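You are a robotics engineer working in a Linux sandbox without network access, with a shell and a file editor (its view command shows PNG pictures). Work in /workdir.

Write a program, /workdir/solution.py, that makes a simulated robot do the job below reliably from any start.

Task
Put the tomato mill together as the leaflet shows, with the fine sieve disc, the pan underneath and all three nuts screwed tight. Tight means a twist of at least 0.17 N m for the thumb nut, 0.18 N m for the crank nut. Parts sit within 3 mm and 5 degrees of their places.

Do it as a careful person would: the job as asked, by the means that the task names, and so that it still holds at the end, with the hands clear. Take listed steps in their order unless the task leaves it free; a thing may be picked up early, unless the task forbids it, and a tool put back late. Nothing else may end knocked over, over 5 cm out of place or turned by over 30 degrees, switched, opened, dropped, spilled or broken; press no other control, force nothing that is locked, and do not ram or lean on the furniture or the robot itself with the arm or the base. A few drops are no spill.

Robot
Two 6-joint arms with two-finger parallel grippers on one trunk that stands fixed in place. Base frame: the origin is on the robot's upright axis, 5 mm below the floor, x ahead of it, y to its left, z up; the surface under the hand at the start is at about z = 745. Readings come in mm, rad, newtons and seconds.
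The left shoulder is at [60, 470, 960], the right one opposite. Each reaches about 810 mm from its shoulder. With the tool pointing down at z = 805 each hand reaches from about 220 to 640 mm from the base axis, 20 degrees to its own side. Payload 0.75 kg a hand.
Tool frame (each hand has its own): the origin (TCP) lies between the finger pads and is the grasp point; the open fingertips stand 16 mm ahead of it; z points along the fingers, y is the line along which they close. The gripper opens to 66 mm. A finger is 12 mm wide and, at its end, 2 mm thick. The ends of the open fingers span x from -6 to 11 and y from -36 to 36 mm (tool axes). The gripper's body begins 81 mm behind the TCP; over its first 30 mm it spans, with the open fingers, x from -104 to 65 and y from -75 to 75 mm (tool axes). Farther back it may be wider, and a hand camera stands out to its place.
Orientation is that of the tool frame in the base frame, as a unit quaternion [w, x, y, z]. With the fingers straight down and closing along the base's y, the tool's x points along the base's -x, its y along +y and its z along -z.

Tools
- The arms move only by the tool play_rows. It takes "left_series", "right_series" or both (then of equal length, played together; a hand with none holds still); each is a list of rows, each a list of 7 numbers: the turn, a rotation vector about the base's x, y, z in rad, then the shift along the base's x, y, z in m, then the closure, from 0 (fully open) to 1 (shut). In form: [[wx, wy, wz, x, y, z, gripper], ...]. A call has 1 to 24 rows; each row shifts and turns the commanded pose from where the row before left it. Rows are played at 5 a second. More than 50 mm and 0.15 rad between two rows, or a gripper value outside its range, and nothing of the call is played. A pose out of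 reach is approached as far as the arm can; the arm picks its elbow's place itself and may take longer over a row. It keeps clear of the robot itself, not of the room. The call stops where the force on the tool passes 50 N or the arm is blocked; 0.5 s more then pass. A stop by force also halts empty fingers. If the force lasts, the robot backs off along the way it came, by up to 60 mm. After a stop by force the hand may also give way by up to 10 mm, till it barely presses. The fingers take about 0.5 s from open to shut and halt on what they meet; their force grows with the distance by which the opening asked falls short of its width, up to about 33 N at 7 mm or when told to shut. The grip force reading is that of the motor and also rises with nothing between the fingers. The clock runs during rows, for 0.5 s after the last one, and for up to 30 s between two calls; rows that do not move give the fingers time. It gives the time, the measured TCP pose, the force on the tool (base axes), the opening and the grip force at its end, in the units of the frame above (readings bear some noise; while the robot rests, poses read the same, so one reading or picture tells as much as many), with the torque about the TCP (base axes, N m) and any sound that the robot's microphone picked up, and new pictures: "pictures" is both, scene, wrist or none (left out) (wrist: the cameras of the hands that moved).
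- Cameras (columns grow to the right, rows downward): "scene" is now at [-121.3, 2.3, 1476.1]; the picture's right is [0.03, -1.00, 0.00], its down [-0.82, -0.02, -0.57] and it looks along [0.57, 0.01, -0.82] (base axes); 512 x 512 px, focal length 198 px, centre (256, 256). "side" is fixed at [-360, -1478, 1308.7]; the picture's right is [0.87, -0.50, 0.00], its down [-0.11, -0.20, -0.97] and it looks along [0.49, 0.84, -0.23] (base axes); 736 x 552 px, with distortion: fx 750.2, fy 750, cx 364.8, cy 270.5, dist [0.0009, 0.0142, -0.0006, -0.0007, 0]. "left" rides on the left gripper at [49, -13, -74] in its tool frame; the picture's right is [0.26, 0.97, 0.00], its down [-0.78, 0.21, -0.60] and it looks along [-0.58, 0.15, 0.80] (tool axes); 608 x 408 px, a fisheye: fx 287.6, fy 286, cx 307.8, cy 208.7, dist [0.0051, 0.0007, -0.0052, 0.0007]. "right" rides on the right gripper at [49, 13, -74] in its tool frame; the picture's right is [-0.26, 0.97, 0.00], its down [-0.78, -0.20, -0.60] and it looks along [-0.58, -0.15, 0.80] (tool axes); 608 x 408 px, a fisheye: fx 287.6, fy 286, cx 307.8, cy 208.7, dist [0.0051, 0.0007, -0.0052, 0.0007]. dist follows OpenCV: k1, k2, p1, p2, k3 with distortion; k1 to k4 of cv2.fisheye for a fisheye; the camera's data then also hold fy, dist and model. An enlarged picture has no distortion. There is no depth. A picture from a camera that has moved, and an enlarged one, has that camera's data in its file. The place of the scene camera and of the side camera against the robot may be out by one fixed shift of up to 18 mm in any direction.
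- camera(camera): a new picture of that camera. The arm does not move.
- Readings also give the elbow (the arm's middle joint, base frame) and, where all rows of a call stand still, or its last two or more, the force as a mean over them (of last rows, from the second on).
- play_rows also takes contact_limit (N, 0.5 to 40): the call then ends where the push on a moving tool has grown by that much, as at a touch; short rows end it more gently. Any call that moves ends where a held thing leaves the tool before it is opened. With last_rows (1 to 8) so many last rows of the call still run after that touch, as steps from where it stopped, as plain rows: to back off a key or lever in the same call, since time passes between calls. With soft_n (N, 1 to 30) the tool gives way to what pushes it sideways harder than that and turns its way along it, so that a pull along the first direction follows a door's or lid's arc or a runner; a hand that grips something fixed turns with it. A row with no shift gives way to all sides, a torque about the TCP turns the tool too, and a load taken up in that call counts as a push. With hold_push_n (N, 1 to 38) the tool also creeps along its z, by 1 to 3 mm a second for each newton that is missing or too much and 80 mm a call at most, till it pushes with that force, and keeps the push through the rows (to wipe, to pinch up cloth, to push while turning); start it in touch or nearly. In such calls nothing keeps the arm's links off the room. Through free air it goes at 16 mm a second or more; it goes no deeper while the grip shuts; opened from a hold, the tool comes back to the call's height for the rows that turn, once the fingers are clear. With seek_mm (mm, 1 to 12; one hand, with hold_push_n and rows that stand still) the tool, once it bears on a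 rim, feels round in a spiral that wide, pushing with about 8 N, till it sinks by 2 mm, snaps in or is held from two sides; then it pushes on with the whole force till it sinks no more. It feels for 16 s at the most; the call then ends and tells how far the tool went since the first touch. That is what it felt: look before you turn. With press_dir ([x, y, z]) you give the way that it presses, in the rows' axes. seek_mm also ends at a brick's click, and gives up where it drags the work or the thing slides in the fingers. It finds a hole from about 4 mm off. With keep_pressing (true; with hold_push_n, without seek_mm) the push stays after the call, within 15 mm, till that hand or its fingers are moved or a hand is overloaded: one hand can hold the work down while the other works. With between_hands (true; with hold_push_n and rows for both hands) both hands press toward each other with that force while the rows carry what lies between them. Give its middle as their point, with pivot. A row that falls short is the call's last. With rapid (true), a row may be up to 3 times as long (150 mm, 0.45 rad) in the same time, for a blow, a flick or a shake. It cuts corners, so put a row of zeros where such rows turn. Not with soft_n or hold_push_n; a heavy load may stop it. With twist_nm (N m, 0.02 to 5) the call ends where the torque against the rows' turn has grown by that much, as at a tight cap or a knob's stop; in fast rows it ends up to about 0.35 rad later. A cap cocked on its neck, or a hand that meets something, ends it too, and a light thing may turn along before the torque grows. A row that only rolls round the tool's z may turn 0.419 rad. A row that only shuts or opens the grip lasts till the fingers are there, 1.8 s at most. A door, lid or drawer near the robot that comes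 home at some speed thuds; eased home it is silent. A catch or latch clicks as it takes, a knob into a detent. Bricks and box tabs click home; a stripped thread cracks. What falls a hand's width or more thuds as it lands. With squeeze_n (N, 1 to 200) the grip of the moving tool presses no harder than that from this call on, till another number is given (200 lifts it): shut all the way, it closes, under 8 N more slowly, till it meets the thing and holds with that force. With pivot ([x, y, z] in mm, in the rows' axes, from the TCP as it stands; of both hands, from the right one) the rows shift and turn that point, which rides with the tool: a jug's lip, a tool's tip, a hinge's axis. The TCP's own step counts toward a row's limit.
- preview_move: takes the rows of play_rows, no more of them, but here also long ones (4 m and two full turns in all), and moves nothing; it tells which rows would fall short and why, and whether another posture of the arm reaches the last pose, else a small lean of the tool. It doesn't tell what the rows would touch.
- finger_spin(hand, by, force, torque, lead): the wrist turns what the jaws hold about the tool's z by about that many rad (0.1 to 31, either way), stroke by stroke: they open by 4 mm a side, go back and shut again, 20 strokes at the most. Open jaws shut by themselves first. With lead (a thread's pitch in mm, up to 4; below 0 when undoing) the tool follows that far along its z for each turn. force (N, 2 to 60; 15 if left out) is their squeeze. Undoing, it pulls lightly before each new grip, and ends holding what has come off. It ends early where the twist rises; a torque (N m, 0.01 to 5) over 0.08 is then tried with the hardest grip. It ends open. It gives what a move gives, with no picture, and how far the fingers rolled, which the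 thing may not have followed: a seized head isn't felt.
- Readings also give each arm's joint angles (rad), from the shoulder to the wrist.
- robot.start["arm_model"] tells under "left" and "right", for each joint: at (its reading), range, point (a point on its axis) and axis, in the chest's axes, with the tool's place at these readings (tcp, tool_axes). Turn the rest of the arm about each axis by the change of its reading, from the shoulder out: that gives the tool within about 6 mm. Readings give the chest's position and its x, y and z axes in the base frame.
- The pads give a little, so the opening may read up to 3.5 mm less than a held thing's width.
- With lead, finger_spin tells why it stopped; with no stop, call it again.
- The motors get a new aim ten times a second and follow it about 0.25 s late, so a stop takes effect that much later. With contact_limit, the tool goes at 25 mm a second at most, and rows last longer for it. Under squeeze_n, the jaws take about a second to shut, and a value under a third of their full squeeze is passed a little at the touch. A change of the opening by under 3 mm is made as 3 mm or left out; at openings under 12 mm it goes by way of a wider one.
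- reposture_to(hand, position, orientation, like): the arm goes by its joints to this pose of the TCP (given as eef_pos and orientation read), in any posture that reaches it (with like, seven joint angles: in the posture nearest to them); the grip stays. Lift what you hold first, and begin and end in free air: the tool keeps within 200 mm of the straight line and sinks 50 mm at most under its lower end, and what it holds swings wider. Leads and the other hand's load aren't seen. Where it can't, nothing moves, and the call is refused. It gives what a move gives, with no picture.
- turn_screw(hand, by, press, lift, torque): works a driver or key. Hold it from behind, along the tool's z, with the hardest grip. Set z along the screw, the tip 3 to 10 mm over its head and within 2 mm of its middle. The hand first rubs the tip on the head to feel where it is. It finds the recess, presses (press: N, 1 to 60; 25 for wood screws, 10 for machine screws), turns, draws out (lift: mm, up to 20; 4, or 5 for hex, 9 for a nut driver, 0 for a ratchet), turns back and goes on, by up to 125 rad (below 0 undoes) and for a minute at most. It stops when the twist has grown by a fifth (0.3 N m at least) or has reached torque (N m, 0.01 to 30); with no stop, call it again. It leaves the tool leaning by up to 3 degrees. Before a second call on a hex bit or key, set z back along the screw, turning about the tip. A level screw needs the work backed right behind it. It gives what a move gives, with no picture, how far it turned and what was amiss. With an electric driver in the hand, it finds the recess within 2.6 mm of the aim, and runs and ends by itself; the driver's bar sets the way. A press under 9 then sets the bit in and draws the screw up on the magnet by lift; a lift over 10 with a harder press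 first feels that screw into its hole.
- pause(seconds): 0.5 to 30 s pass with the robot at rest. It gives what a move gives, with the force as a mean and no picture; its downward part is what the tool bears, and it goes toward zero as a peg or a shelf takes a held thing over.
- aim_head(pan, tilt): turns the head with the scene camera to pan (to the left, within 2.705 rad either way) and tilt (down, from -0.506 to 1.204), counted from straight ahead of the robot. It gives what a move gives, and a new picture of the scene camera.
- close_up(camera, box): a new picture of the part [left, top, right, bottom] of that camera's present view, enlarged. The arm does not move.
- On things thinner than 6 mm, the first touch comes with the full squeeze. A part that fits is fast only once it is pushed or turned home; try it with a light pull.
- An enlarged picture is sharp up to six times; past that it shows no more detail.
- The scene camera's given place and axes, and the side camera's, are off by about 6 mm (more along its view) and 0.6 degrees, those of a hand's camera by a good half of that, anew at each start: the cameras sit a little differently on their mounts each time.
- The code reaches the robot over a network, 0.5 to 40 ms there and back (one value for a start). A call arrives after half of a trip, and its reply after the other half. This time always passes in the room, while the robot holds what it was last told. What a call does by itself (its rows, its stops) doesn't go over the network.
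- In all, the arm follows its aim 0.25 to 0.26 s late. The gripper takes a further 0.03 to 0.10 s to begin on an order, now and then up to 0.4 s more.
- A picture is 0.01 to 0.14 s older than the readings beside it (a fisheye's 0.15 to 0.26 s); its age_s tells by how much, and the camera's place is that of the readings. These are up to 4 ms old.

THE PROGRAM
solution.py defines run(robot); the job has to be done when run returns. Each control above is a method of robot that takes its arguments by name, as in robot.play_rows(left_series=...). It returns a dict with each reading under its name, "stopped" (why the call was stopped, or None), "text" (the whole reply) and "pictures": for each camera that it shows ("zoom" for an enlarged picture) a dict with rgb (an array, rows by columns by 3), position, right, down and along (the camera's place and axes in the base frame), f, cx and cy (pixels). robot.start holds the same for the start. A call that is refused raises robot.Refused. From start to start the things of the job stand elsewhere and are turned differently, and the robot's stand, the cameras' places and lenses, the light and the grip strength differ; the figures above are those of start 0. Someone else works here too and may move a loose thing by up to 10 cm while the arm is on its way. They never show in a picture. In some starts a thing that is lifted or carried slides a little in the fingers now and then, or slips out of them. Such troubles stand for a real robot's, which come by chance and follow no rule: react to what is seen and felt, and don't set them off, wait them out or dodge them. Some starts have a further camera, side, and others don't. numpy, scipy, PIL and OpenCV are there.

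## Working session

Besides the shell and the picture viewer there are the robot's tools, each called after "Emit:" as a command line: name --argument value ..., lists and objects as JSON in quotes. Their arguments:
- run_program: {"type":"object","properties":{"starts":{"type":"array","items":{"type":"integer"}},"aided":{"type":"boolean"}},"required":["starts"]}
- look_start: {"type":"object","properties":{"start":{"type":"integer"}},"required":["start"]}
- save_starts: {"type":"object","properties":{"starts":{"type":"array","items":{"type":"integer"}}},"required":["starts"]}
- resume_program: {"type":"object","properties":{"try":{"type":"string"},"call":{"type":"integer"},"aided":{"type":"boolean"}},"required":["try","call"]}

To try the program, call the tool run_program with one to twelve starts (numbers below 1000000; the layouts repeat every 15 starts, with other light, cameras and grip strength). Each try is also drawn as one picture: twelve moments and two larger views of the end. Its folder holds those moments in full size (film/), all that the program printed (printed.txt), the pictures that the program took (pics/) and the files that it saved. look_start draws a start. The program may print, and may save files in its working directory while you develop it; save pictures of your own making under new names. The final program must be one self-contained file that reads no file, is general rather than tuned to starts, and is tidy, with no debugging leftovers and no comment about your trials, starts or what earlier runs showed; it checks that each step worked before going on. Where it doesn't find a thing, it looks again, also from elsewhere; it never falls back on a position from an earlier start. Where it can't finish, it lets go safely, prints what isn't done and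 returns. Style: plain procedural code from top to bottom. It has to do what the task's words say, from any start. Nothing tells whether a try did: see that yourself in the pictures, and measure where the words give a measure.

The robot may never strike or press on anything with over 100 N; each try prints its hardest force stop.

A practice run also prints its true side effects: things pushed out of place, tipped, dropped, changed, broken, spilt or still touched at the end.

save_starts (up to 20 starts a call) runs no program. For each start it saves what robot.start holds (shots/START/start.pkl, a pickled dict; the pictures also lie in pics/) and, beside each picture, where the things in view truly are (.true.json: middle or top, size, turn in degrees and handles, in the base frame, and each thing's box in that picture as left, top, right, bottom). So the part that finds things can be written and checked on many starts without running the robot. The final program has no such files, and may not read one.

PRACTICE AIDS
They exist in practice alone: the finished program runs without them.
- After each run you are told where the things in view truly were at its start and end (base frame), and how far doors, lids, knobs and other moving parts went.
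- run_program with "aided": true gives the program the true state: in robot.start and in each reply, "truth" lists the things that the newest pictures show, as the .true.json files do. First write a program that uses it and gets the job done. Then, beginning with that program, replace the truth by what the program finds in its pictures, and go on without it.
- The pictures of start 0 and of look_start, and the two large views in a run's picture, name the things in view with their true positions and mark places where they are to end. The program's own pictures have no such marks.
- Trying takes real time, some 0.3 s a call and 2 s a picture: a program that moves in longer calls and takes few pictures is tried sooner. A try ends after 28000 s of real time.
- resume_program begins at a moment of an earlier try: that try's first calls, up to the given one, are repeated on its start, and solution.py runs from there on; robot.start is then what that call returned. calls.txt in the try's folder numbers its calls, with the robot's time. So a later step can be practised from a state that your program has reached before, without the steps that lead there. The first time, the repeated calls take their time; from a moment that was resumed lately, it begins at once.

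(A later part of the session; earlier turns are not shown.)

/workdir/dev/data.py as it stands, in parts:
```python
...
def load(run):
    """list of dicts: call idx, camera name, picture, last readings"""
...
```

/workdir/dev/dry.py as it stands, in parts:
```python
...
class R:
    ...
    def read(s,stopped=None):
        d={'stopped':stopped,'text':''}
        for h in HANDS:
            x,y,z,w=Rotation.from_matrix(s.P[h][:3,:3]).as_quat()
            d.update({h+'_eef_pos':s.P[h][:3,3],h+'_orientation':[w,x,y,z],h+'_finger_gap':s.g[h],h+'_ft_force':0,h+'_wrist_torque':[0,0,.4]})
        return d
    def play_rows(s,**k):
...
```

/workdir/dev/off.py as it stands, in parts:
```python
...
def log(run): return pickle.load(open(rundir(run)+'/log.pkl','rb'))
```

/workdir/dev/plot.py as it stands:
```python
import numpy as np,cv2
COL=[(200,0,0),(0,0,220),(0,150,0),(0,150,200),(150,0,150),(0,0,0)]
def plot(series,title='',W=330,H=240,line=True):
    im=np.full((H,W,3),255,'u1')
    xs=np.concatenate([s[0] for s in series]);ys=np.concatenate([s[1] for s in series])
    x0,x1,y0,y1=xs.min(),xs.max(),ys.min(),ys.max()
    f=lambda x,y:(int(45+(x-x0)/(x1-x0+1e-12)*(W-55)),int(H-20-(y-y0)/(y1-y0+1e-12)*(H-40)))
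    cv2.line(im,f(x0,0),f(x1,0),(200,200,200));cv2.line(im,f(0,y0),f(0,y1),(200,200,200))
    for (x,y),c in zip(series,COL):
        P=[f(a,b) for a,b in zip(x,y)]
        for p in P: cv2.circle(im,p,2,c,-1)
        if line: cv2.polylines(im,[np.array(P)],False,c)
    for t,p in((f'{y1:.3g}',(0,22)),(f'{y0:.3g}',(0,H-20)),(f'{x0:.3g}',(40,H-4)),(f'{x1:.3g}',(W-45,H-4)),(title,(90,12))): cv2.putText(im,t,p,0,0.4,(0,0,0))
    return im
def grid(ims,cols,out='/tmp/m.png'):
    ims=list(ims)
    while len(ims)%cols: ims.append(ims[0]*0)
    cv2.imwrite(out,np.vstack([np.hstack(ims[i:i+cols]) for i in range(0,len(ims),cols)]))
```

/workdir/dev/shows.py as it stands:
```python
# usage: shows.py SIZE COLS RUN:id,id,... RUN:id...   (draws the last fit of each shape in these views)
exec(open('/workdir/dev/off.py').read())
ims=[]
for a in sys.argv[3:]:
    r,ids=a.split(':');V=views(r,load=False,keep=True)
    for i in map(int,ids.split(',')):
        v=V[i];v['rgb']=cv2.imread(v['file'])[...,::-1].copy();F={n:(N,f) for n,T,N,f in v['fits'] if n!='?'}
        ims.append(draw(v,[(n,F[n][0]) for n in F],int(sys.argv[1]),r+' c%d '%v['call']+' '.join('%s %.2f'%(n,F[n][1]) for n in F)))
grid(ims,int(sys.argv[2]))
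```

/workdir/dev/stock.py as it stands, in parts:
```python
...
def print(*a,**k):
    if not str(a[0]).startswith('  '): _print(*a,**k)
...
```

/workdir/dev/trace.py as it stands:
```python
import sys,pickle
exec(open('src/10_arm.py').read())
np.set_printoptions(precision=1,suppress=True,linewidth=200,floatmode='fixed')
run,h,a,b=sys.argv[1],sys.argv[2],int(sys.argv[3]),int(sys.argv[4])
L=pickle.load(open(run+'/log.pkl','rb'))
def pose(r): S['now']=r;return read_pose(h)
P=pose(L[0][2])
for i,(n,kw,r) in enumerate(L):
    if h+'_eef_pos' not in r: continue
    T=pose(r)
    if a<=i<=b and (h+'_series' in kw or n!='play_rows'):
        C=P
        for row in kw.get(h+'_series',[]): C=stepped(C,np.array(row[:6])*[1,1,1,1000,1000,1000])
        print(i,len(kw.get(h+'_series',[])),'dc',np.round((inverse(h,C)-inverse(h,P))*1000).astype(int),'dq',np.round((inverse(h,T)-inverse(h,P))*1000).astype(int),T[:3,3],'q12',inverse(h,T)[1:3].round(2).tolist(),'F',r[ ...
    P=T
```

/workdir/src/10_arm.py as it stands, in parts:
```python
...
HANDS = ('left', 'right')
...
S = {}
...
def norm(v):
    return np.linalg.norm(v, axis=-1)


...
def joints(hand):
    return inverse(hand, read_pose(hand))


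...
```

View /tmp/m.png

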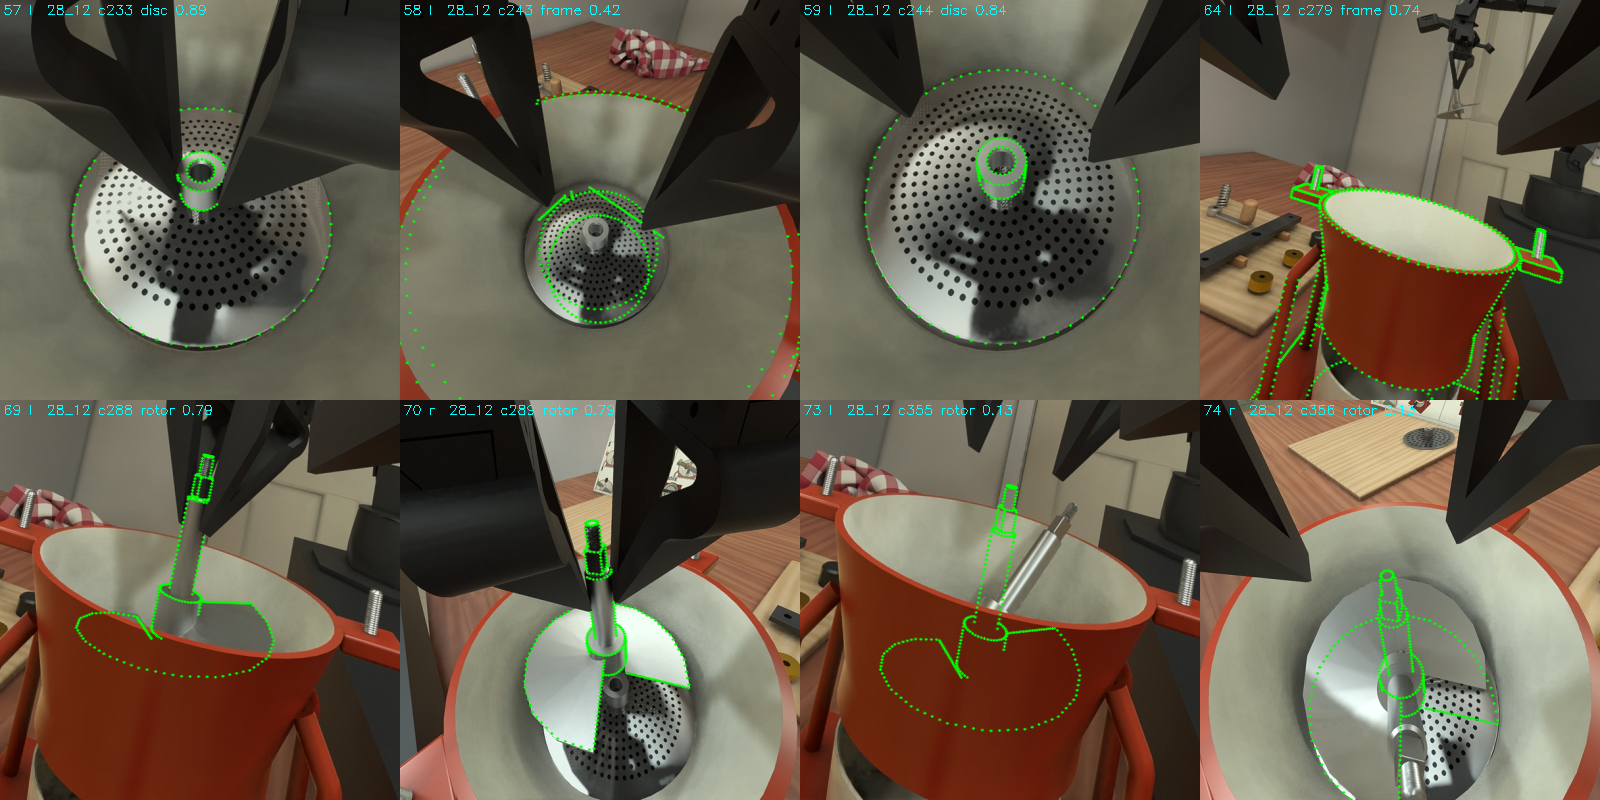

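```bash
cd /workdir && cat > /tmp/f.py <<'E'
exec(open('/workdir/dev/off.py').read())
for r in sorted(glob.glob('/workdir/runs/02[5-8]_start*')):
    try: L=log(r)
    except: continue
    A=[];st=[]
    for i,(n,kw,x) in enumerate(L):
        for h in HANDS:
            if h+'_series' in kw and h+'_eef_pos' in x:
                S['now']=x;q=joints(h);A.append([q[1],q[2],norm(x[h+'_ft_force'])])
                if x['stopped'] and 'force' in x['stopped']: st.append((i,h[0],q[1:3].round(2).tolist()))
    A=np.array(A)
    print(r[-11:],[int(A[(A[:,1]>a)&(A[:,1]<=b),2].max(initial=0)) for a,b in ((0,.55),(.55,.65),(.65,.75),(.75,.85),(.85,1),(1,1.3))],st)
E
python3 /tmp/f.py; python3 dev/trace.py runs/028_start6 right 138 152 | cut -c1-220; grep -v "^  search\|TIGHTEN" runs/028_start6/out.txt | cut -c1-200 | head -40
```

```text
/025_start0 [0, 0, 0, 0, 0, 14] []
/025_start2 [20, 22, 21, 20, 17, 16] []
/025_start4 [24, 24, 22, 0, 19, 19] []
/025_start7 [0, 11, 4, 0, 18, 16] []
026_start10 [22, 15, 27, 10, 18, 18] []
026_start12 [10, 23, 21, 20, 23, 17] [(335, 'r', [0.95, 0.74]), (336, 'r', [0.95, 0.76]), (337, 'r', [0.95, 0.77]), (338, 'r', [0.94, 0.75]), (339, 'r', [0.94, 0.72]), (340, 'r', [0.94, 0.67]), (341, 'r', [0.94, 0.68])]
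026_start13 [27, 27, 22, 24, 22, 19] []
/026_start8 [0, 0, 0, 18, 16, 15] []
/026_start9 [26, 18, 25, 23, 22, 19] []
027_start12 [0, 0, 30, 29, 0, 0] []
028_start10 [21, 24, 23, 26, 22, 20] [(936, 'r', [1.18, 0.53])]
028_start11 [24, 21, 22, 27, 20, 18] []
028_start12 [22, 27, 20, 24, 22, 17] [(265, 'r', [0.95, 0.68])]
028_start13 [21, 27, 26, 25, 23, 19] []
028_start14 [22, 22, 28, 20, 17, 20] []
/028_start5 [23, 24, 21, 26, 22, 19] []
/028_start6 [0, 23, 0, 0, 21, 16] [(151, 'r', [0.31, 1.77])]
/028_start8 [22, 23, 20, 20, 21, 20] []
139 2 dc [0 0 0 0 0 0] dq [0 0 0 0 0 0] [ 298.5 -478.8 1061.1] q12 [-0.4, 1.97] F [1.0, 0.0, 0.1] 0.03 66.0 
140 22 dc [1101  863 -810  -21  -59 -322] dq [1094  858 -781  -11  -75 -317] [300.5 -48.0 982.1] q12 [0.45, 1.19] F [-6.5, -12.2, -4.4] -0.01 66.0 
141 4 dc [   1   32  138   -1 -157   -2] dq [   0   26  125   -3 -146   -4] [300.5 -49.5 932.2] q12 [0.48, 1.31] F [1.5, 1.5, 3.6] -0.03 66.0 
142 1 dc [0 0 0 0 0 0] dq [0 0 0 0 0 0] [300.5 -49.5 932.2] q12 [0.48, 1.31] F [1.4, 1.7, 3.2] 0.0 66.0 
144 2 dc [0 0 0 0 0 0] dq [ 2  1  1 -2 -1  0] [300.0 -49.3 931.7] q12 [0.48, 1.31] F [1.1, 2.2, 3.8] -0.05 50.1 
145 5 dc [   2   51   94    6 -144    6] dq [   1   44  102    7 -150    4] [297.6 -49.9 881.4] q12 [0.53, 1.42] F [1.5, 2.0, 4.2] 0.0 50.1 
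146 1 dc [  0   0 -10  -4  13  -1] dq [ 1  7 -3 -6 10  0] [297.5 -51.8 878.8] q12 [0.53, 1.41] F [-6.2, -10.5, -1.6] -0.04 50.1 
147 1 dc [  0   0 -15   3  14  -1] dq [  1   1 -15   0  14   1] [297.8 -50.0 882.5] q12 [0.53, 1.4] F [-5.4, -11.4, 0.0] 0.05 50.1 
148 2 dc [0 0 0 0 0 0] dq [0 0 0 0 0 0] [297.9 -50.0 882.6] q12 [0.53, 1.4] F [-5.5, -11.5, -0.3] 0.0 24.6 
149 14 dc [ -66 -257  411   -2 -180  -61] dq [ -46 -239  394   15 -193  -72] [ 276.8 -120.9  882.3] q12 [0.29, 1.79] F [8.4, 21.4, -4.7] -0.05 24.6 
151 23 dc [ 266  174 -254   -1   76 1719] dq [104  17 -18 -29  47 602] [ 242.1 -106.4  880.1] q12 [0.31, 1.77] F [-1.3, 2.3, 1.0] -0.07 25.5 stopped in row 10 (right hand): the force on the tool passed
152 1 dc [0 0 0 0 0 0] dq [ 0  0  0  0  0 -3] [ 242.1 -106.4  880.1] q12 [0.31, 1.77] F [-0.2, 1.1, 0.3] -0.04 25.5 
51   calib 142 [-0.116  0.115] 737.4420178282127
57   search frame [(0.53, [569, 64]), (0.2, [500, 577]), (0.19, [436, 466])]
57   mill 0.74 [572.3 62.9 737.5 yaw 4.9 tilt 0.0 -0.0] 1.0025927693015722
57   search pan [(0.79, [597, 424]), (0.36, [695, 207]), (0.36, [654, -185])]
57   search disc [(0.78, [487, 264]), (0.65, [625, 273]), (0.35, [485, -272])]
57   search bar [(0.89, [534, -199]), (0.44, [417, 286]), (0.43, [436, -196])]
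57   search rotor [(0.65, [621, -128]), (0.25, [585, -231]), (0.24, [470, -270])]
57   search spring [(0.51, [673, -254]), (0.37, [625, -213]), (0.35, [475, -268])]
57   search thumb nut [(0.89, [459, -141]), (0.87, [473, -206]), (0.42, [587, -233])]
57   search crank [(0.71, [644, -220]), (0.45, [647, -61]), (0.43, [481, -94])]
57   search crank nut [(0.87, [486, -276]), (0.5, [638, -218]), (0.37, [548, -289])]
63   see frame [32] 0.81 [571.9 63.0 737.5 yaw 5.0 tilt 0.1 -0.1]
76   see frame [33] 0.85 [331.5 72.6 737.5 yaw 19.6 tilt 0.0 -0.0]
81   see frame [34] 0.81 [330.9 72.7 737.8 yaw 19.5 tilt 0.0 -0.1]
96   see frame [35] 0.84 [325.7 71.1 737.5 yaw 19.6 tilt 0.0 -0.0]
102   see frame [36] 0.7 [324.6 71.0 737.8 yaw 19.5 tilt 0.0 -0.0]
106 Trying again, as the right arm stopped: stopped in row 18 (right hand): the held thing left the tool; the commanded pose is now the measured one.
113   see frame [37] 0.15 [336.0 49.8 737.8 yaw 5.4 tilt 0.0 -0.0]
119   search frame [(0.83, [346, 18]), (0.26, [320, 23]), (0.18, [334, 156])]
120   see frame [44] 0.85 [346.9 18.2 737.5 yaw -9.9 tilt -0.0 0.0]
126   see frame [45] 0.83 [346.5 18.5 737.7 yaw -9.9 tilt 0.0 -0.1]
138   see frame [46] 0.87 [312.1 33.3 737.5 yaw -8.9 tilt -0.0 0.0]
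143   see frame [47] 0.74 [311.2 33.3 737.8 yaw -8.8 tilt -0.0 0.0]
150   see frame [48] 0.35 [289.4 -29.9 737.5 yaw -7.5 tilt 0.0 -0.0]
151 Trying again, as the right arm stopped: stopped in row 10 (right hand): the force on the tool passed its limit at 50 N (the readings are from after the stop); the commanded pose is now the measure
157   see frame [49] 0.48 [283.4 -32.6 737.5 yaw -1.9 tilt -0.0 -0.0]
162   see frame [50] 0.36 [283.1 -32.1 737.6 yaw -1.7 tilt -0.0 -0.0]
162 Trying again, as the frame is not where it was expected.
168   see frame [51] 0.47 [283.3 -32.6 737.5 yaw -2.1 tilt -0.0 -0.0]
173   see frame [52] 0.39 [282.6 -32.2 737.6 yaw -1.7 tilt -0.0 -0.0]
173 Trying again, as the frame is not where it was expected.
173 Giving up, as a step failed again and again. Not done: pan, fine sieve disc, rotor, spring, cross bar, first thumb nut, second thumb nut, crank, knob to the front, crank nut.
178 real 385 cpu 62
```

```bash
cd /workdir && python3 dev/shows.py 400 4 28_6:46,48,49,50; python3 - <<'E'
import pickle
L=pickle.load(open('/workdir/runs/028_start6/log.pkl','rb'))
for c in (57,138,150,157):
  print(c,[(t['name'],t['centre'],t.get('yaw'),t.get('tilt'),t['size']) for t in L[c][2].get('truth',[]) if 'board' in t['name'] or 'mill' in t['name']])
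print(L[151][2]['text'][:900])
E
python3 dev/trace.py runs/028_start6 left 60 97 | cut -c1-200
```

```text
57 [('mill frame', [572.0, 63.0, 821.0], -85.0, 0, [202.0, 152.0, 166.0]), ('pan board', [550.0, 346.0, 743.0], -86.0, 0, [296.0, 270.0, 10.0])]
138 [('mill frame', [311.0, 33.0, 821.0], -99.0, 0, [202.0, 152.0, 166.0]), ('pan board', [550.0, 346.0, 743.0], -86.0, 0, [296.0, 270.0, 10.0])]
150 [('mill frame', [289.0, -33.0, 826.0], -97.0, 4, [202.0, 152.0, 166.0]), ('crank board', [569.0, -193.0, 751.0], -79.0, 0, [238.0, 257.0, 27.0]), ('pan board', [550.0, 346.0, 743.0], -86.0, 0, [296.0, 270.0, 10.0])]
157 [('mill frame', [283.0, -33.0, 821.0], -119.0, 0, [202.0, 152.0, 166.0]), ('pan board', [550.0, 346.0, 743.0], -86.0, 0, [296.0, 270.0, 10.0])]
time_s: 277.0
left_eef_pos: [297.8, 481.8, 1062.1]
left_orientation: [0.003, 0.003, 1.0, 0.019]
left_ft_force: [0.7, 1.2, -0.2]
left_wrist_torque: [-0.03, -0.02, -0.01]
left_finger_gap: 17.1
left_gripper_force: 0.1
left_joint angles: [-0.017, -0.405, 0.0, 1.967, -0.037, 1.573, -0.026]
left_elbow: [-2.9, 469.0, 1258.9]
right_eef_pos: [242.1, -106.4, 880.1]
right_orientation: [0.001, -0.481, 0.877, -0.016]
right_ft_force: [-1.3, 2.3, 1.0]
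right_wrist_torque: [-0.29, 0.02, -0.07]
right_finger_gap: 25.5
right_gripper_force: 33.1
right_joint angles: [1.119, 0.312, 0.0, 1.773, -0.031, 1.075, 0.129]
right_elbow: [125.2, -335.9, 1226.9]
right joints allow a turn about the tool's z of: [2.793, -3.142]
chest position: [-0.0, 0.2, 959.9]
chest axes: [[1.0, 0.0, 0.0], [0.0, 1.0, 0.0], [0.0, 0.0, 1.0]]
head pan, tilt: [0.0, 0.85]
stops so far: 1, the hardest at 50 N
stopped in row 10 (right hand): th
60 6 dc [-69  75 -73  24 -24  61] dq [-69  70 -64  24 -29  58] [477.8  78.1 988.1] q12 [0.57, 1.04] F [-7.0, 9.0, -0.7] 0.1 66.0 
61 4 dc [   3   37  135   18 -161  -47] dq [   0   47  106   15 -152  -37] [481.2  72.9 932.7] q12 [0.61, 1.14] F [1.4, -1.3, 4.5] 0.05 66.0 
62 1 dc [0 0 0 0 0 0] dq [0 0 1 0 0 0] [481.1  72.9 932.6] q12 [0.61, 1.14] F [1.2, -2.5, 4.9] 0.11 66.0 
64 2 dc [0 0 0 0 0 0] dq [ 0  1 -1  0  2 -3] [481.0  73.1 932.1] q12 [0.61, 1.14] F [-2.0, 2.3, 2.1] -0.01 30.9 
65 6 dc [ 23 103 -31   6 -79   0] dq [ 21  98 -14  10 -75   2] [497.5  72.1 884.3] q12 [0.71, 1.13] F [-10.2, 11.6, 0.5] 0.08 30.9 
66 1 dc [  3   0 -11  -6  11   3] dq [ 6  0 -4 -3 -3 -1] [500.5  73.3 885.8] q12 [0.71, 1.12] F [-9.1, 11.3, -0.4] 0.0 30.9 
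67 2 dc [0 0 0 0 0 0] dq [-1  2 -3 -2  8 13] [499.5  73.4 885.2] q12 [0.71, 1.12] F [-9.2, 9.2, 1.7] -0.21 5.1 
68 24 dc [-341 -322  544  133 -127 -454] dq [-268 -292  531  166 -130 -472] [346.6  74.3 882.4] q12 [0.42, 1.65] F [17.2, -12.2, -10.5] -0.01 6.0 
69 15 dc [-216  -79  134   30   36 -238] dq [-213  -63  101   32   56 -252] [253.5  61.5 883.2] q12 [0.36, 1.75] F [14.5, -10.5, -9.6] 0.05 6.0 
70 13 dc [-61  25 -13  -6  -2   5] dq [-56  -6   6  -2   3 -15] [229.7  53.3 884.3] q12 [0.35, 1.76] F [8.7, 13.2, -0.7] 0.51 6.6 
71 1 dc [ 87   2   0  23   8 -32] dq [ 35  -6   0  17   1 -23] [246.8  59.4 887.9] q12 [0.35, 1.76] F [5.7, 0.1, 0.4] 0.25 5.4 
72 2 dc [0 0 0 0 0 0] dq [ 9  1 -2 -2  3 14] [250.3  61.2 887.8] q12 [0.35, 1.76] F [6.1, 2.9, 0.4] 0.12 18.6 
73 5 dc [  8 -88 -35 -17 110  16] dq [-33 -69 -33 -26 102  20] [236.5  61.6 925.4] q12 [0.28, 1.72] F [1.4, -5.9, -3.4] -0.03 17.4 
74 4 dc [   2  -78 -120  -38  176   93] dq [   0  -64 -129  -35  177   95] [237.6  61.1 988.9] q12 [0.21, 1.6] F [-0.4, -0.9, -5.9] -0.07 17.4 
75 15 dc [1376 -604  410 -422  313 -154] dq [1361 -614  370 -408  335 -183] [ 300.1  482.1 1061.5] q12 [-0.4, 1.97] F [8.8, -0.4, 2.9] -0.04 17.4 
77 2 dc [0 0 0 0 0 0] dq [0 0 0 0 0 0] [ 300.1  482.1 1061.5] q12 [-0.4, 1.97] F [-0.7, -0.5, -0.7] 0.03 65.7 
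78 15 dc [-1347   657  -452   390  -259    57] dq [-1348   654  -438   379  -255    54] [240.7  61.1 989.4] q12 [0.25, 1.53] F [-2.4, 10.6, -2.1] 0.06 65.7 
79 4 dc [  -1   58  124   24 -156  -75] dq [  -1   46  117   27 -153  -75] [240.4  61.3 936.4] q12 [0.3, 1.64] F [1.8, -2.5, 4.4] 0.15 65.7 
80 1 dc [0 0 0 0 0 0] dq [ 0  0  1  0 -1 -1] [240.4  61.3 936.0] q12 [0.3, 1.64] F [0.6, -1.6, 3.9] 0.08 65.7 
82 2 dc [0 0 0 0 0 0] dq [ 0  0  0 -2 -1 -1] [240.2  61.1 935.9] q12 [0.3, 1.64] F [0.4, -1.6, 4.4] 0.04 31.8 
83 6 dc [  45   79   51   27 -131  -18] dq [  37   79   52   29 -127  -22] [256.1  62.3 887.9] q12 [0.38, 1.7] F [0.0, -1.7, 4.1] 0.14 31.8 
84 1 dc [ 3  0  0 -3 -4  5] dq [ 7  3  2  0 -5  6] [258.9  63.4 886.2] q12 [0.38, 1.7] F [-1.2, 1.6, 2.1] 0.05 31.8 
85 1 dc [-3  0 -8 -2  9  2] dq [ 0  1  0 -2  1  0] [258.6  63.6 885.8] q12 [0.38, 1.7] F [-0.9, 4.8, 0.4] -0.09 31.8 
86 1 dc [-2  0 -7 -1  5  2] dq [-1  0 -2  0  9  0] [258.2  64.3 886.6] q12 [0.38, 1.7] F [-3.0, 9.6, -0.9] -0.13 31.8 
87 1 dc [-1  0 -3  0 -3  2] dq [-1  0  0 -2 -4  2] [257.7  63.2 886.4] q12 [0.38, 1.7] F [-2.5, 9.1, 1.2] 0.11 31.8 
88 2 dc [0 0 0 0 0 0] dq [ 0  0 -1  0  1 14] [257.6  63.0 886.5] q12 [0.38, 1.69] F [-1.5, 8.4, 0.0] -0.23 5.4 
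89 8 dc [-98  14 -16  -7  42 -99] dq [-40  18 -21  18  44 -70] [245.4  58.6 886.0] q12 [0.4, 1.67] F [8.7, 10.7, -0.6] -0.32 5.1 
90 13 dc [-49   6 -11  -4  17 -27] dq [-35  12 -10   2  19 -40] [231.7  53.8 883.9] q12 [0.41, 1.66] F [9.1, 12.6, -0.5] -0.32 6.0 
91 1 dc [76  3  1 32  1 23] dq [22 -3  1 14 -1 15] [243.2  57.5 886.0] q12 [0.41, 1.66] F [2.3, 2.1, 4.5] -0.14 5.4 
92 2 dc [0 0 0 0 0 0] dq [  7   1  -1   0   1 -12] [246.0  58.8 885.9] q12 [0.41, 1.66] F [4.5, 3.1, 0.3] 0.03 18.0 
93 5 dc [ -9 -73 -50 -15 108  24] dq [-32 -50 -47 -27 106  22] [231.6  56.9 920.4] q12 [0.36, 1.62] F [-0.5, -0.2, -6.8] -0.15 17.4 
94 5 dc [   3  -79 -123  -29  185   94] dq [   0  -76 -124  -27  181   85] [230.9  59.3 989.1] q12 [0.28, 1.49] F [1.5, -1.0, -5.8] -0.08 17.4 
95 16 dc [1401 -678  514 -418  168   52] dq [1376 -689  471 -410  196   21] [ 298.6  479.7 1062.9] q12 [-0.4, 1.96] F [8.8, -1.6, 3.4] 0.02 17.4 
```

View /tmp/m.png

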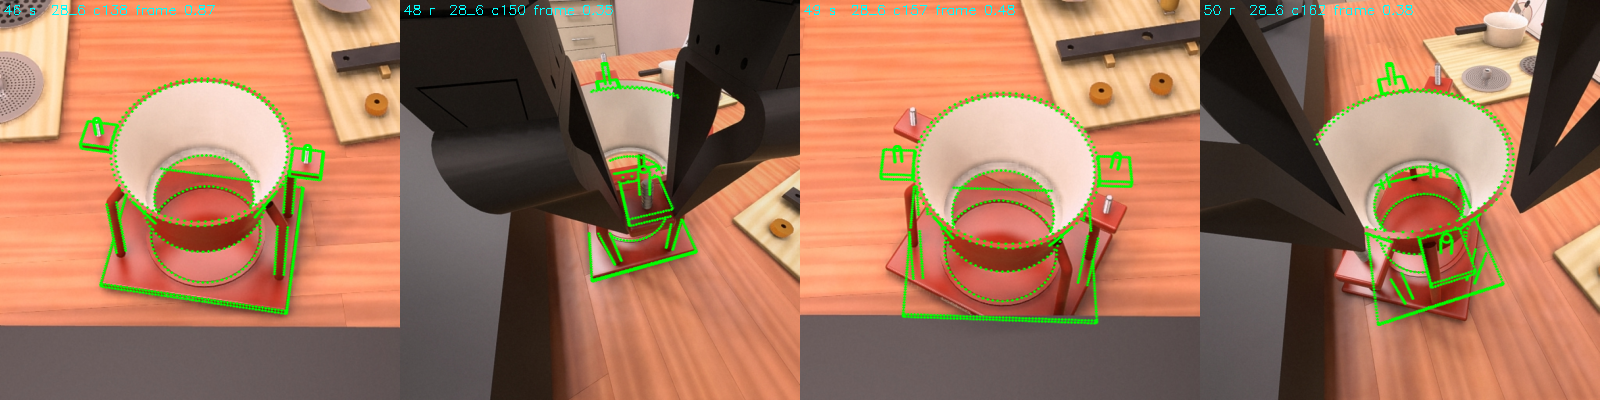

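```bash
cd /workdir && cp -r src /tmp/src_v28 && python3 - <<'E'
import pickle
L=pickle.load(open('/workdir/runs/028_start6/log.pkl','rb'))
rows=L[151][1]['right_series']
open('/workdir/solution.py','w').write('''
ROWS=%r
def run(robot):
    for i,row in enumerate(ROWS[:21]):
        r=robot.play_rows(right_series=[row],pictures='wrist')
        t=[t for t in r.get('truth',[]) if 'mill' in t['name']]
        print(i,r['right_eef_pos'],r['right_ft_force'],r['right_wrist_torque'],r['right_finger_gap'],[(x['centre'],x['yaw'],x['tilt']) for x in t],r['stopped'])
        if i==9: robot.camera(camera='scene')
'''%rows)
E
sed -n 148,153p runs/028_start6/calls.txt | cut -c1-150
```

```text
148 271.1 s play_rows
149 274.4 s play_rows
150 274.4 s close_up
151 277.0 s play_rows
152 277.8 s play_rows
153 278.9 s play_rows
```

Emit:
resume_program --try "028_start6" --call 150 --aided true

```text
start 6: the program ran to its end; ended at 290 s after 22 calls; force stops 0; side effects: mill frame is still touched; picture: runs/029_start6/film.png
truly, at the start (base frame, mm): mill frame middle [572.0, 63.0, 821.0], turned -85.0 degrees; catch pan middle [559.0, 423.0, 770.0], turned -86.0 degrees; fine sieve disc middle [488.0, 265.0, 757.0], turned -86.0 degrees; paddle rotor middle [624.0, -128.0, 802.0], turned -79.0 degrees; coil spring middle [674.0, -254.0, 764.0], turned -79.0 degrees; cross bar middle [536.0, -199.0, 761.0], turned -79.0 degrees; crank middle [619.0, -226.0, 767.0], turned -79.0 degrees; thumb nut middle [461.0, -142.0, 754.0], turned -79.0 degrees; thumb nut middle [474.0, -207.0, 754.0], turned -79.0 degrees; crank nut middle [489.0, -277.0, 756.0], turned -79.0 degrees; pan board middle [550.0, 346.0, 743.0], turned -86.0 degrees; coarse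 sieve disc middle [625.0, 274.0, 759.0], turned -86.0 degrees
truly, at the end (base frame, mm): mill frame middle [265.0, 1.0, 821.0], turned -161.0 degrees; catch pan middle [559.0, 423.0, 770.0], turned -86.0 degrees; fine sieve disc middle [488.0, 265.0, 757.0], turned -86.0 degrees; paddle rotor middle [624.0, -128.0, 802.0], turned -79.0 degrees; coil spring middle [674.0, -254.0, 764.0], turned -79.0 degrees; cross bar middle [536.0, -199.0, 761.0], turned -79.0 degrees; crank middle [619.0, -226.0, 767.0], turned -79.0 degrees; thumb nut middle [461.0, -142.0, 754.0], turned -79.0 degrees; thumb nut middle [474.0, -207.0, 754.0], turned -79.0 degrees; crank nut middle [489.0, -277.0, 756.0], turned -79.0 degrees; pan board middle [550.0, 346.0, 743.0], turned -86.0 degrees; crank board middle [569.0, -193.0, 751.0], turned -79.0 degrees
0 [275.2, -119.6, 883.1] [3.6, 4.4, -9.4] [0.6, -0.44, -0.31] 24.6 [([297.0, -37.0, 821.0], -104.0, 0)] None
1 [274.5, -119.6, 882.9] [3.6, -2.9, 0.2] [0.39, 0.39, 0.43] 24.6 [([296.0, -37.0, 821.0], -104.0, 0)] None
2 [270.2, -119.6, 882.7] [-1.2, -14.1, 2.6] [0.59, 0.3, 0.72] 24.6 [([294.0, -38.0, 821.0], -106.0, 0)] None
3 [266.9, -118.5, 882.2] [-1.8, -17.6, 4.8] [0.51, 0.16, 0.91] 24.9 [([293.0, -38.0, 821.0], -107.0, 0)] None
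4 [262.8, -116.5, 881.6] [2.4, -10.7, 9.3] [-0.15, -0.19, 0.85] 25.5 [([291.0, -37.0, 821.0], -109.0, 0)] None
5 [256.9, -113.7, 881.1] [-0.5, -16.7, 10.6] [0.03, -0.46, 0.65] 26.4 [([289.0, -36.0, 821.0], -113.0, 0)] None
6 [245.9, -107.6, 880.2] [0.0, -13.5, 11.1] [0.2, -0.01, 0.56] 26.1 [([285.0, -33.0, 821.0], -117.0, 0)] None
7 [237.7, -104.4, 879.8] [-3.1, -9.6, -0.3] [-0.03, 0.08, 0.42] 25.2 [([281.0, -32.0, 821.0], -121.0, 0)] None
8 [229.0, -99.2, 879.1] [-3.1, -12.3, 7.2] [-0.15, -0.1, 0.54] 25.2 [([277.0, -30.0, 821.0], -125.0, 0)] None
9 [221.8, -94.5, 879.0] [-5.3, -16.9, 2.9] [0.16, -0.07, 0.73] 24.9 [([274.0, -28.0, 821.0], -128.0, 0)] None
10 [213.4, -88.2, 878.5] [-7.5, -16.9, 4.4] [0.02, -0.15, 0.76] 24.9 [([270.0, -26.0, 821.0], -132.0, 0)] None
11 [207.7, -82.2, 878.1] [-5.8, -12.1, -0.2] [-0.18, -0.13, 0.81] 24.6 [([268.0, -23.0, 821.0], -135.0, 0)] None
12 [202.6, -76.0, 878.0] [-5.4, -12.6, 0.0] [0.13, -0.18, 0.94] 24.9 [([266.0, -20.0, 821.0], -138.0, 0)] None
13 [196.7, -67.8, 877.7] [-7.1, -12.9, 0.4] [0.58, -0.31, 0.87] 24.6 [([264.0, -16.0, 821.0], -142.0, 0)] None
14 [193.5, -61.7, 877.5] [-5.1, -7.4, -0.5] [0.01, -0.07, 1.09] 24.6 [([263.0, -13.0, 821.0], -145.0, 0)] None
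15 [190.8, -55.9, 877.4] [-5.0, -10.2, 0.8] [0.14, -0.14, 1.25] 24.9 [([263.0, -11.0, 821.0], -148.0, 0)] None
16 [188.1, -47.7, 877.3] [-5.2, -7.5, 0.5] [0.58, -0.07, 1.29] 24.9 [([263.0, -7.0, 821.0], -151.0, 0)] None
17 [186.1, -40.9, 877.1] [-5.0, -5.3, 1.1] [0.53, -0.37, 1.34] 24.9 [([263.0, -4.0, 821.0], -154.0, 0)] None
18 [184.9, -33.4, 877.1] [-4.1, -5.0, -1.5] [0.7, -0.46, 1.38] 25.2 [([265.0, -1.0, 821.0], -158.0, 0)] None
19 [183.9, -27.2, 877.2] [-4.2, -4.7, -0.6] [0.62, -0.35, 1.55] 25.2 [([265.0, 1.0, 821.0], -161.0, 0)] None
20 [184.0, -26.9, 877.2] [-4.4, -3.2, -0.5] [0.69, -0.37, 1.53] 25.2 [([265.0, 1.0, 821.0], -161.0, 0)] None
```

```bash
cd /workdir && grep -v "TIGHTEN" runs/028_start13/out.txt | cut -c1-200 | sed -n '/see crank/,$p' | head -50; echo; grep -v "TIGHTEN" runs/028_start8/out.txt | cut -c1-200 | sed -n '/see crank/,$p' | head -16; echo;  grep -v "TIGHTEN" runs/028_start5/out.txt | cut -c1-200 | sed -n '/see rotor/,$p' | head -40; python3 - <<'E'
import pickle
for r in (13,8,5):
  L=pickle.load(open('/workdir/runs/028_start%d/log.pkl'%r,'rb'));last={}
  for i,x in enumerate(L):
    for t in x[2].get('truth',[]):
      if t['name'] in (('paddle rotor',) if r==5 else ('crank',)):
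        k=(t['centre'],t.get('yaw'),t['tilt'],t['foot_top_z'])
        if last!=k: print(r,i,k)
        last=k
E
```

```text
1084   see crank [239] 0.66 [622.6 -194.0 748.7 yaw 3.9 tilt -0.0 -0.0]
1086   see crank [240] 0.54 [623.8 -193.6 748.7 yaw 3.7 tilt -0.0 -0.0]
1086   see crank [239, 240] 0.57 [623.1 -194.0 748.8 yaw 3.6 tilt -0.0 -0.0]
1088 Trying again, as the right arm stopped: out of reach.
1100   see frame [241] 0.68 [288.3 -39.7 748.2 yaw -87.7 tilt -0.2 -0.1]
1105   see frame [242] 0.78 [288.8 -39.7 748.1 yaw -87.7 tilt -0.2 -0.1]
1111   search crank [(0.7, [615, -194]), (0.53, [506, -43]), (0.42, [280, -64])]
1111   search crank [(0.71, [626, -197]), (0.53, [515, -44]), (0.47, [481, -113])]
1118   see crank [249] 0.63 [621.6 -193.9 748.7 yaw 3.8 tilt -0.0 -0.0]
1120   see crank [250] 0.48 [622.2 -193.5 748.7 yaw 4.4 tilt -0.0 -0.0]
1120   see crank [249, 250] 0.58 [622.1 -193.8 748.7 yaw 4.0 tilt -0.0 -0.0]
1129 Trying again, as the fingers did not get round the crank.
1141   see frame [251] 0.68 [288.2 -39.7 748.2 yaw -87.7 tilt -0.2 -0.1]
1146   see frame [252] 0.77 [288.0 -39.7 748.3 yaw -87.7 tilt -0.2 -0.1]
1153   see crank [253] 0.76 [617.2 -195.1 759.9 yaw 3.9 tilt 0.0 0.0]
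1155   see crank [254] 0.65 [617.1 -194.8 759.9 yaw 4.5 tilt 0.0 0.1]
1155   see crank [253, 254] 0.72 [617.2 -195.0 759.8 yaw 4.2 tilt 0.0 0.1]
1164 Trying again, as the fingers did not get round the crank.
1176   see frame [255] 0.68 [288.2 -39.6 748.3 yaw -87.7 tilt -0.1 -0.2]
1181   see frame [256] 0.78 [288.5 -39.7 748.3 yaw -87.7 tilt -0.2 -0.1]
1187   search crank [(0.71, [615, -194]), (0.53, [505, -43]), (0.42, [280, -64])]
1187   search crank [(0.72, [626, -197]), (0.54, [515, -44]), (0.48, [482, -113])]
1194   see crank [263] 0.65 [621.7 -193.7 748.7 yaw 3.8 tilt -0.0 -0.0]
1196   see crank [264] 0.52 [622.8 -193.4 748.7 yaw 4.1 tilt -0.0 -0.0]
1196   see crank [263, 264] 0.6 [622.3 -193.6 748.7 yaw 4.0 tilt -0.0 -0.1]
1205 Trying again, as the fingers did not get round the crank.
1205 Giving up, as a step failed again and again. Not done: crank, knob to the front, crank nut.
1215 real 2765 cpu 193

913   see crank [209] 0.67 [597.5 -308.7 746.3 yaw -4.9 tilt 0.0 -0.0]
915   see crank [210] 0.69 [597.3 -308.9 746.2 yaw -5.0 tilt 0.0 -0.0]
915   see crank [209, 210] 0.63 [597.4 -308.9 746.2 yaw -5.0 tilt 0.0 -0.0]
924 Trying again, as the fingers did not get round the crank.
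935   see frame [211] 0.59 [276.0 -50.6 735.3 yaw -95.1 tilt -0.1 -0.0]
940   see frame [212] 0.8 [276.0 -50.8 735.5 yaw -94.5 tilt -0.1 0.1]
946   search crank [(0.7, [597, -303]), (0.48, [263, -59]), (0.45, [520, -142])]
946   search crank [(0.72, [608, -308]), (0.48, [269, -61]), (0.45, [445, -138])]
953   see crank [219] 0.47 [599.7 -305.3 746.3 yaw -3.0 tilt 0.0 0.0]
955   see crank [220] 0.46 [599.7 -305.9 746.2 yaw -3.4 tilt 0.0 0.0]
955   see crank [219, 220] 0.47 [599.7 -305.5 746.2 yaw -3.2 tilt 0.0 0.0]
974   SLID crank 0.68 0.79 [0.1 -0.2 -0.8 yaw -0.2 tilt -0.2 -0.2]
974   held crank [221, 222] 0.79 0.79 [-0.2 0.0 -2.6 yaw -0.1 tilt 0.2 -0.8] 19.7
976   see frame [223, 224] 0.84 [275.9 -50.8 735.3 yaw -95.0 tilt -0.1 -0.0]
978   see rotor [225, 226] 0.61 [0.4 -0.2 81.1 yaw 135.8 tilt 0.0 0.3]
981   held crank [227, 228] 0.74 0.72 [0.4 0.2 0.4 yaw 0.1 tilt 0.0 0.2] 19.7

280   see rotor [65] 0.8 [566.2 -281.5 752.7 yaw -10.7 tilt 0.0 0.1]
282   see rotor [66] 0.79 [566.0 -281.7 752.5 yaw -10.7 tilt 0.0 0.2]
282   see rotor [65, 66] 0.78 [566.1 -281.6 752.5 yaw -10.7 tilt 0.1 0.2]
295 Trying again, as the right arm stopped: stopped in row 4 (right hand): the held thing left the tool; the commanded pose is now the measured one.
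306   see frame [67] 0.71 [283.8 -34.4 739.3 yaw -89.7 tilt 0.0 0.1]
311   see frame [68] 0.78 [283.7 -34.4 739.1 yaw -89.7 tilt 0.1 0.1]
317   search rotor [(0.33, [728, 0]), (0.32, [468, -352]), (0.31, [544, 51])]
317   search rotor [(0.33, [745, 0]), (0.31, [701, -6]), (0.3, [480, -359])]
320   search rotor [(0.62, [529, -215]), (0.12, [633, -234]), (-0.5, [557, -86])]
320   search rotor [(0.7, [533, -211]), (0.14, [642, -234]), (-0.5, [560, -74])]
325   see rotor [76] 0.21 [539.8 -220.8 752.9 yaw -13.4 tilt -0.0 0.0]
325 Trying again, as the rotor is not where it was expected.
337   see frame [77] 0.7 [283.8 -34.4 739.4 yaw -89.7 tilt 0.0 0.1]
342   see frame [78] 0.78 [283.9 -34.2 739.4 yaw -89.7 tilt 0.0 0.1]
348   see rotor [79] 0.23 [542.0 -222.0 749.7 yaw -16.7 tilt -0.0 0.0]
348 Trying again, as the rotor is not where it was expected.
359   see frame [80] 0.7 [283.8 -34.4 739.4 yaw -89.7 tilt 0.0 0.1]
364   see frame [81] 0.77 [283.6 -34.8 739.3 yaw -89.8 tilt 0.0 0.1]
370   search rotor [(0.33, [728, 0]), (0.32, [468, -352]), (0.32, [544, 51])]
370   search rotor [(0.33, [745, 0]), (0.3, [480, -359]), (0.3, [702, -6])]
373   search rotor [(0.62, [606, -30]), (0.54, [687, 42]), (0.49, [700, -419])]
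373   search rotor [(0.63, [609, -28]), (0.53, [697, -421]), (0.52, [697, 51])]
379   see rotor [89] 0.14 [623.1 -32.2 752.9 yaw -153.2 tilt 0.0 -0.0]
379 Trying again, as the rotor is not where it was expected.
379 Giving up, as a step failed again and again. Not done: rotor, spring, cross bar, first thumb nut, second thumb nut, crank, knob to the front, crank nut.
390 real 827 cpu 190
13 0 ([588.0, -199.0, 776.0], -86.0, 0, [756.0, 795.0])
13 268 ([588.0, -198.0, 776.0], -86.0, 0, [756.0, 795.0])
13 330 ([588.0, -199.0, 776.0], -86.0, 0, [756.0, 795.0])
13 1088 ([589.0, -198.0, 776.0], -86.0, 0, [756.0, 795.0])
13 1091 ([587.0, -199.0, 776.0], -86.0, 0, [756.0, 795.0])
13 1122 ([588.0, -199.0, 776.0], -86.0, 0, [756.0, 795.0])
13 1124 ([588.0, -198.0, 776.0], -86.0, 0, [756.0, 795.0])
13 1132 ([587.0, -199.0, 776.0], -86.0, 0, [756.0, 795.0])
13 1200 ([588.0, -199.0, 776.0], -86.0, 0, [756.0, 795.0])
13 1202 ([588.0, -198.0, 776.0], -86.0, 0, [756.0, 795.0])
13 1208 ([587.0, -199.0, 776.0], -86.0, 0, [756.0, 795.0])
8 0 ([571.0, -307.0, 764.0], -93.0, 0, [744.0, 783.0])
8 917 ([574.0, -306.0, 764.0], -93.0, 0, [744.0, 783.0])
8 926 ([573.0, -304.0, 764.0], -93.0, 0, [744.0, 783.0])
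8 927 ([572.0, -304.0, 764.0], -93.0, 0, [744.0, 783.0])
8 965 ([572.0, -303.0, 764.0], -93.0, 0, [744.0, 783.0])
8 967 ([572.0, -303.0, 814.0], -93.0, 0, [795.0, 834.0])
8 968 ([573.0, -303.0, 965.0], -93.0, 2, [944.0, 986.0])
8 969 ([398.0, -115.0, 974.0], -66.0, 1, [954.0, 995.0])
8 970 ([253.0, -69.0, 968.0], -49.0, 0, [948.0, 987.0])
8 971 ([253.0, -71.0, 965.0], -49.0, 0, [946.0, 985.0])
8 972 ([253.0, -71.0, 965.0], -49.0, 0, [945.0, 985.0])
8 979 ([255.0, -73.0, 948.0], -48.0, 1, [928.0, 967.0])
8 982 ([254.0, -75.0, 946.0], -48.0, 1, [926.0, 966.0])
8 983 ([252.0, -74.0, 945.0], -48.0, 1, [925.0, 964.0])
8 984 ([252.0, -74.0, 942.0], -48.0, 0, [922.0, 962.0])
8 985 ([252.0, -73.0, 941.0], -49.0, 1, [921.0, 961.0])
8 986 ([253.0, -75.0, 939.0], -49.0, 0, [920.0, 959.0])
8 987 ([253.0, -75.0, 938.0], -49.0, 1, [918.0, 957.0])
8 988 ([253.0, -75.0, 935.0], -49.0, 1, [915.0, 955.0])
8 989 ([253.0, -75.0, 933.0], -49.0, 1, [913.0, 953.0])
8 990 ([253.0, -74.0, 931.0], -49.0, 1, [911.0, 951.0])
8 991 ([253.0, -74.0, 929.0], -48.0, 1, [909.0, 949.0])
8 992 ([253.0, -74.0, 927.0], -48.0, 1, [908.0, 947.0])
8 993 ([252.0, -74.0, 923.0], -49.0, 1, [903.0, 943.0])
8 994 ([252.0, -73.0, 922.0], -49.0, 1, [902.0, 942.0])
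8 995 ([252.0, -74.0, 919.0], -49.0, 1, [899.0, 939.0])
8 996 ([252.0, -74.0, 918.0], -49.0, 1, [898.0, 938.0])
8 997 ([253.0, -73.0, 916.0], -48.0, 1, [896.0, 936.0])
8 999 ([253.0, -73.0, 916.0], -49.0, 1, [896.0, 936.0])
8 1000 ([253.0, -74.0, 916.0], -49.0, 1, [896.0, 936.0])
8 1001 ([252.0, -74.0, 915.0], -49.0, 4, [892.0, 937.0])
8 1023 ([285.0, -23.0, 914.0], 163.0, 5, [891.0, 937.0])
8 1024 ([285.0, -23.0, 914.0], 163.0, 5, [892.0, 937.0])
8 1025 ([285.0, -25.0, 915.0], 163.0, 4, [892.0, 937.0])
8 1069 ([284.0, -25.0, 915.0], 163.0, 4, [892.0, 937.0])
8 1070 ([285.0, -24.0, 914.0], 163.0, 4, [892.0, 937.0])
8 1071 ([285.0, -24.0, 915.0], 163.0, 4, [892.0, 937.0])
8 1072 ([285.0, -24.0, 914.0], 163.0, 4, [892.0, 937.0])
8 1073 ([285.0, -24.0, 915.0], 163.0, 4, [892.0, 937.0])
8 1074 ([284.0, -24.0, 915.0], 163.0, 4, [893.0, 937.0])
8 1075 ([284.0, -25.0, 915.0], 163.0, 4, [893.0, 937.0])
8 1076 ([285.0, -25.0, 915.0], 163.0, 4, [892.0, 937.0])
8 1081 ([278.0, -24.0, 915.0], 174.0, 4, [893.0, 937.0])
8 1096 ([278.0, -24.0, 915.0], 175.0, 4, [893.0, 937.0])
8 1098 ([278.0, -24.0, 915.0], 174.0, 4, [893.0, 937.0])
8 1122 ([278.0, -24.0, 915.0], 175.0, 4, [893.0, 937.0])
8 1130 ([278.0, -24.0, 915.0], 174.0, 3, [893.0, 937.0])
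8 1132 ([278.0, -24.0, 915.0], 174.0, 3, [894.0, 937.0])
8 1146 ([278.0, -24.0, 915.0], 174.0, 3, [893.0, 937.0])
8 1161 ([278.0, -24.0, 915.0], 174.0, 3, [894.0, 937.0])
8 1162 ([279.0, -24.0, 915.0], 174.0, 3, [894.0, 937.0])
8 1163 ([278.0, -24.0, 915.0], 174.0, 4, [893.0, 938.0])
8 1187 ([278.0, -24.0, 915.0], 174.0, 4, [893.0, 937.0])
8 1196 ([279.0, -24.0, 915.0], 174.0, 4, [893.0, 937.0])
8 1197 ([278.0, -24.0, 916.0], 174.0, 4, [893.0, 938.0])
8 1198 ([278.0, -24.0, 915.0], 174.0, 3, [893.0, 937.0])
8 1199 ([279.0, -24.0, 915.0], 174.0, 3, [893.0, 937.0])
8 1200 ([278.0, -24.0, 915.0], 174.0, 3, [893.0, 937.0])
8 1210 ([278.0, -24.0, 915.0], 174.0, 3, [894.0, 937.0])
8 1211 ([278.0, -25.0, 916.0], 174.0, 1, [895.0, 936.0])
8 1226 ([278.0, -25.0, 916.0], 174.0, 2, [895.0, 936.0])
8 1228 ([279.0, -25.0, 916.0], 174.0, 1, [896.0, 936.0])
8 1243 ([279.0, -25.0, 916.0], 174.0, 1, [895.0, 936.0])
8 1253 ([279.0, -25.0, 916.0], 174.0, 1, [896.0, 936.0])
8 1264 ([280.0, -25.0, 916.0], 174.0, 1, [896.0, 936.0])
8 1265 ([278.0, -25.0, 916.0], 174.0, 1, [896.0, 936.0])
5 0 ([564.0, -278.0, 804.0], -101.0, 0, [752.0, 856.0])
5 292 ([565.0, -278.0, 804.0], -99.0, 1, [751.0, 857.0])
5 294 ([562.0, -279.0, 849.0], -99.0, 1, [796.0, 902.0])
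5 295 ([571.0, -256.0, 805.0], -106.0, 30, [734.0, 876.0])
```

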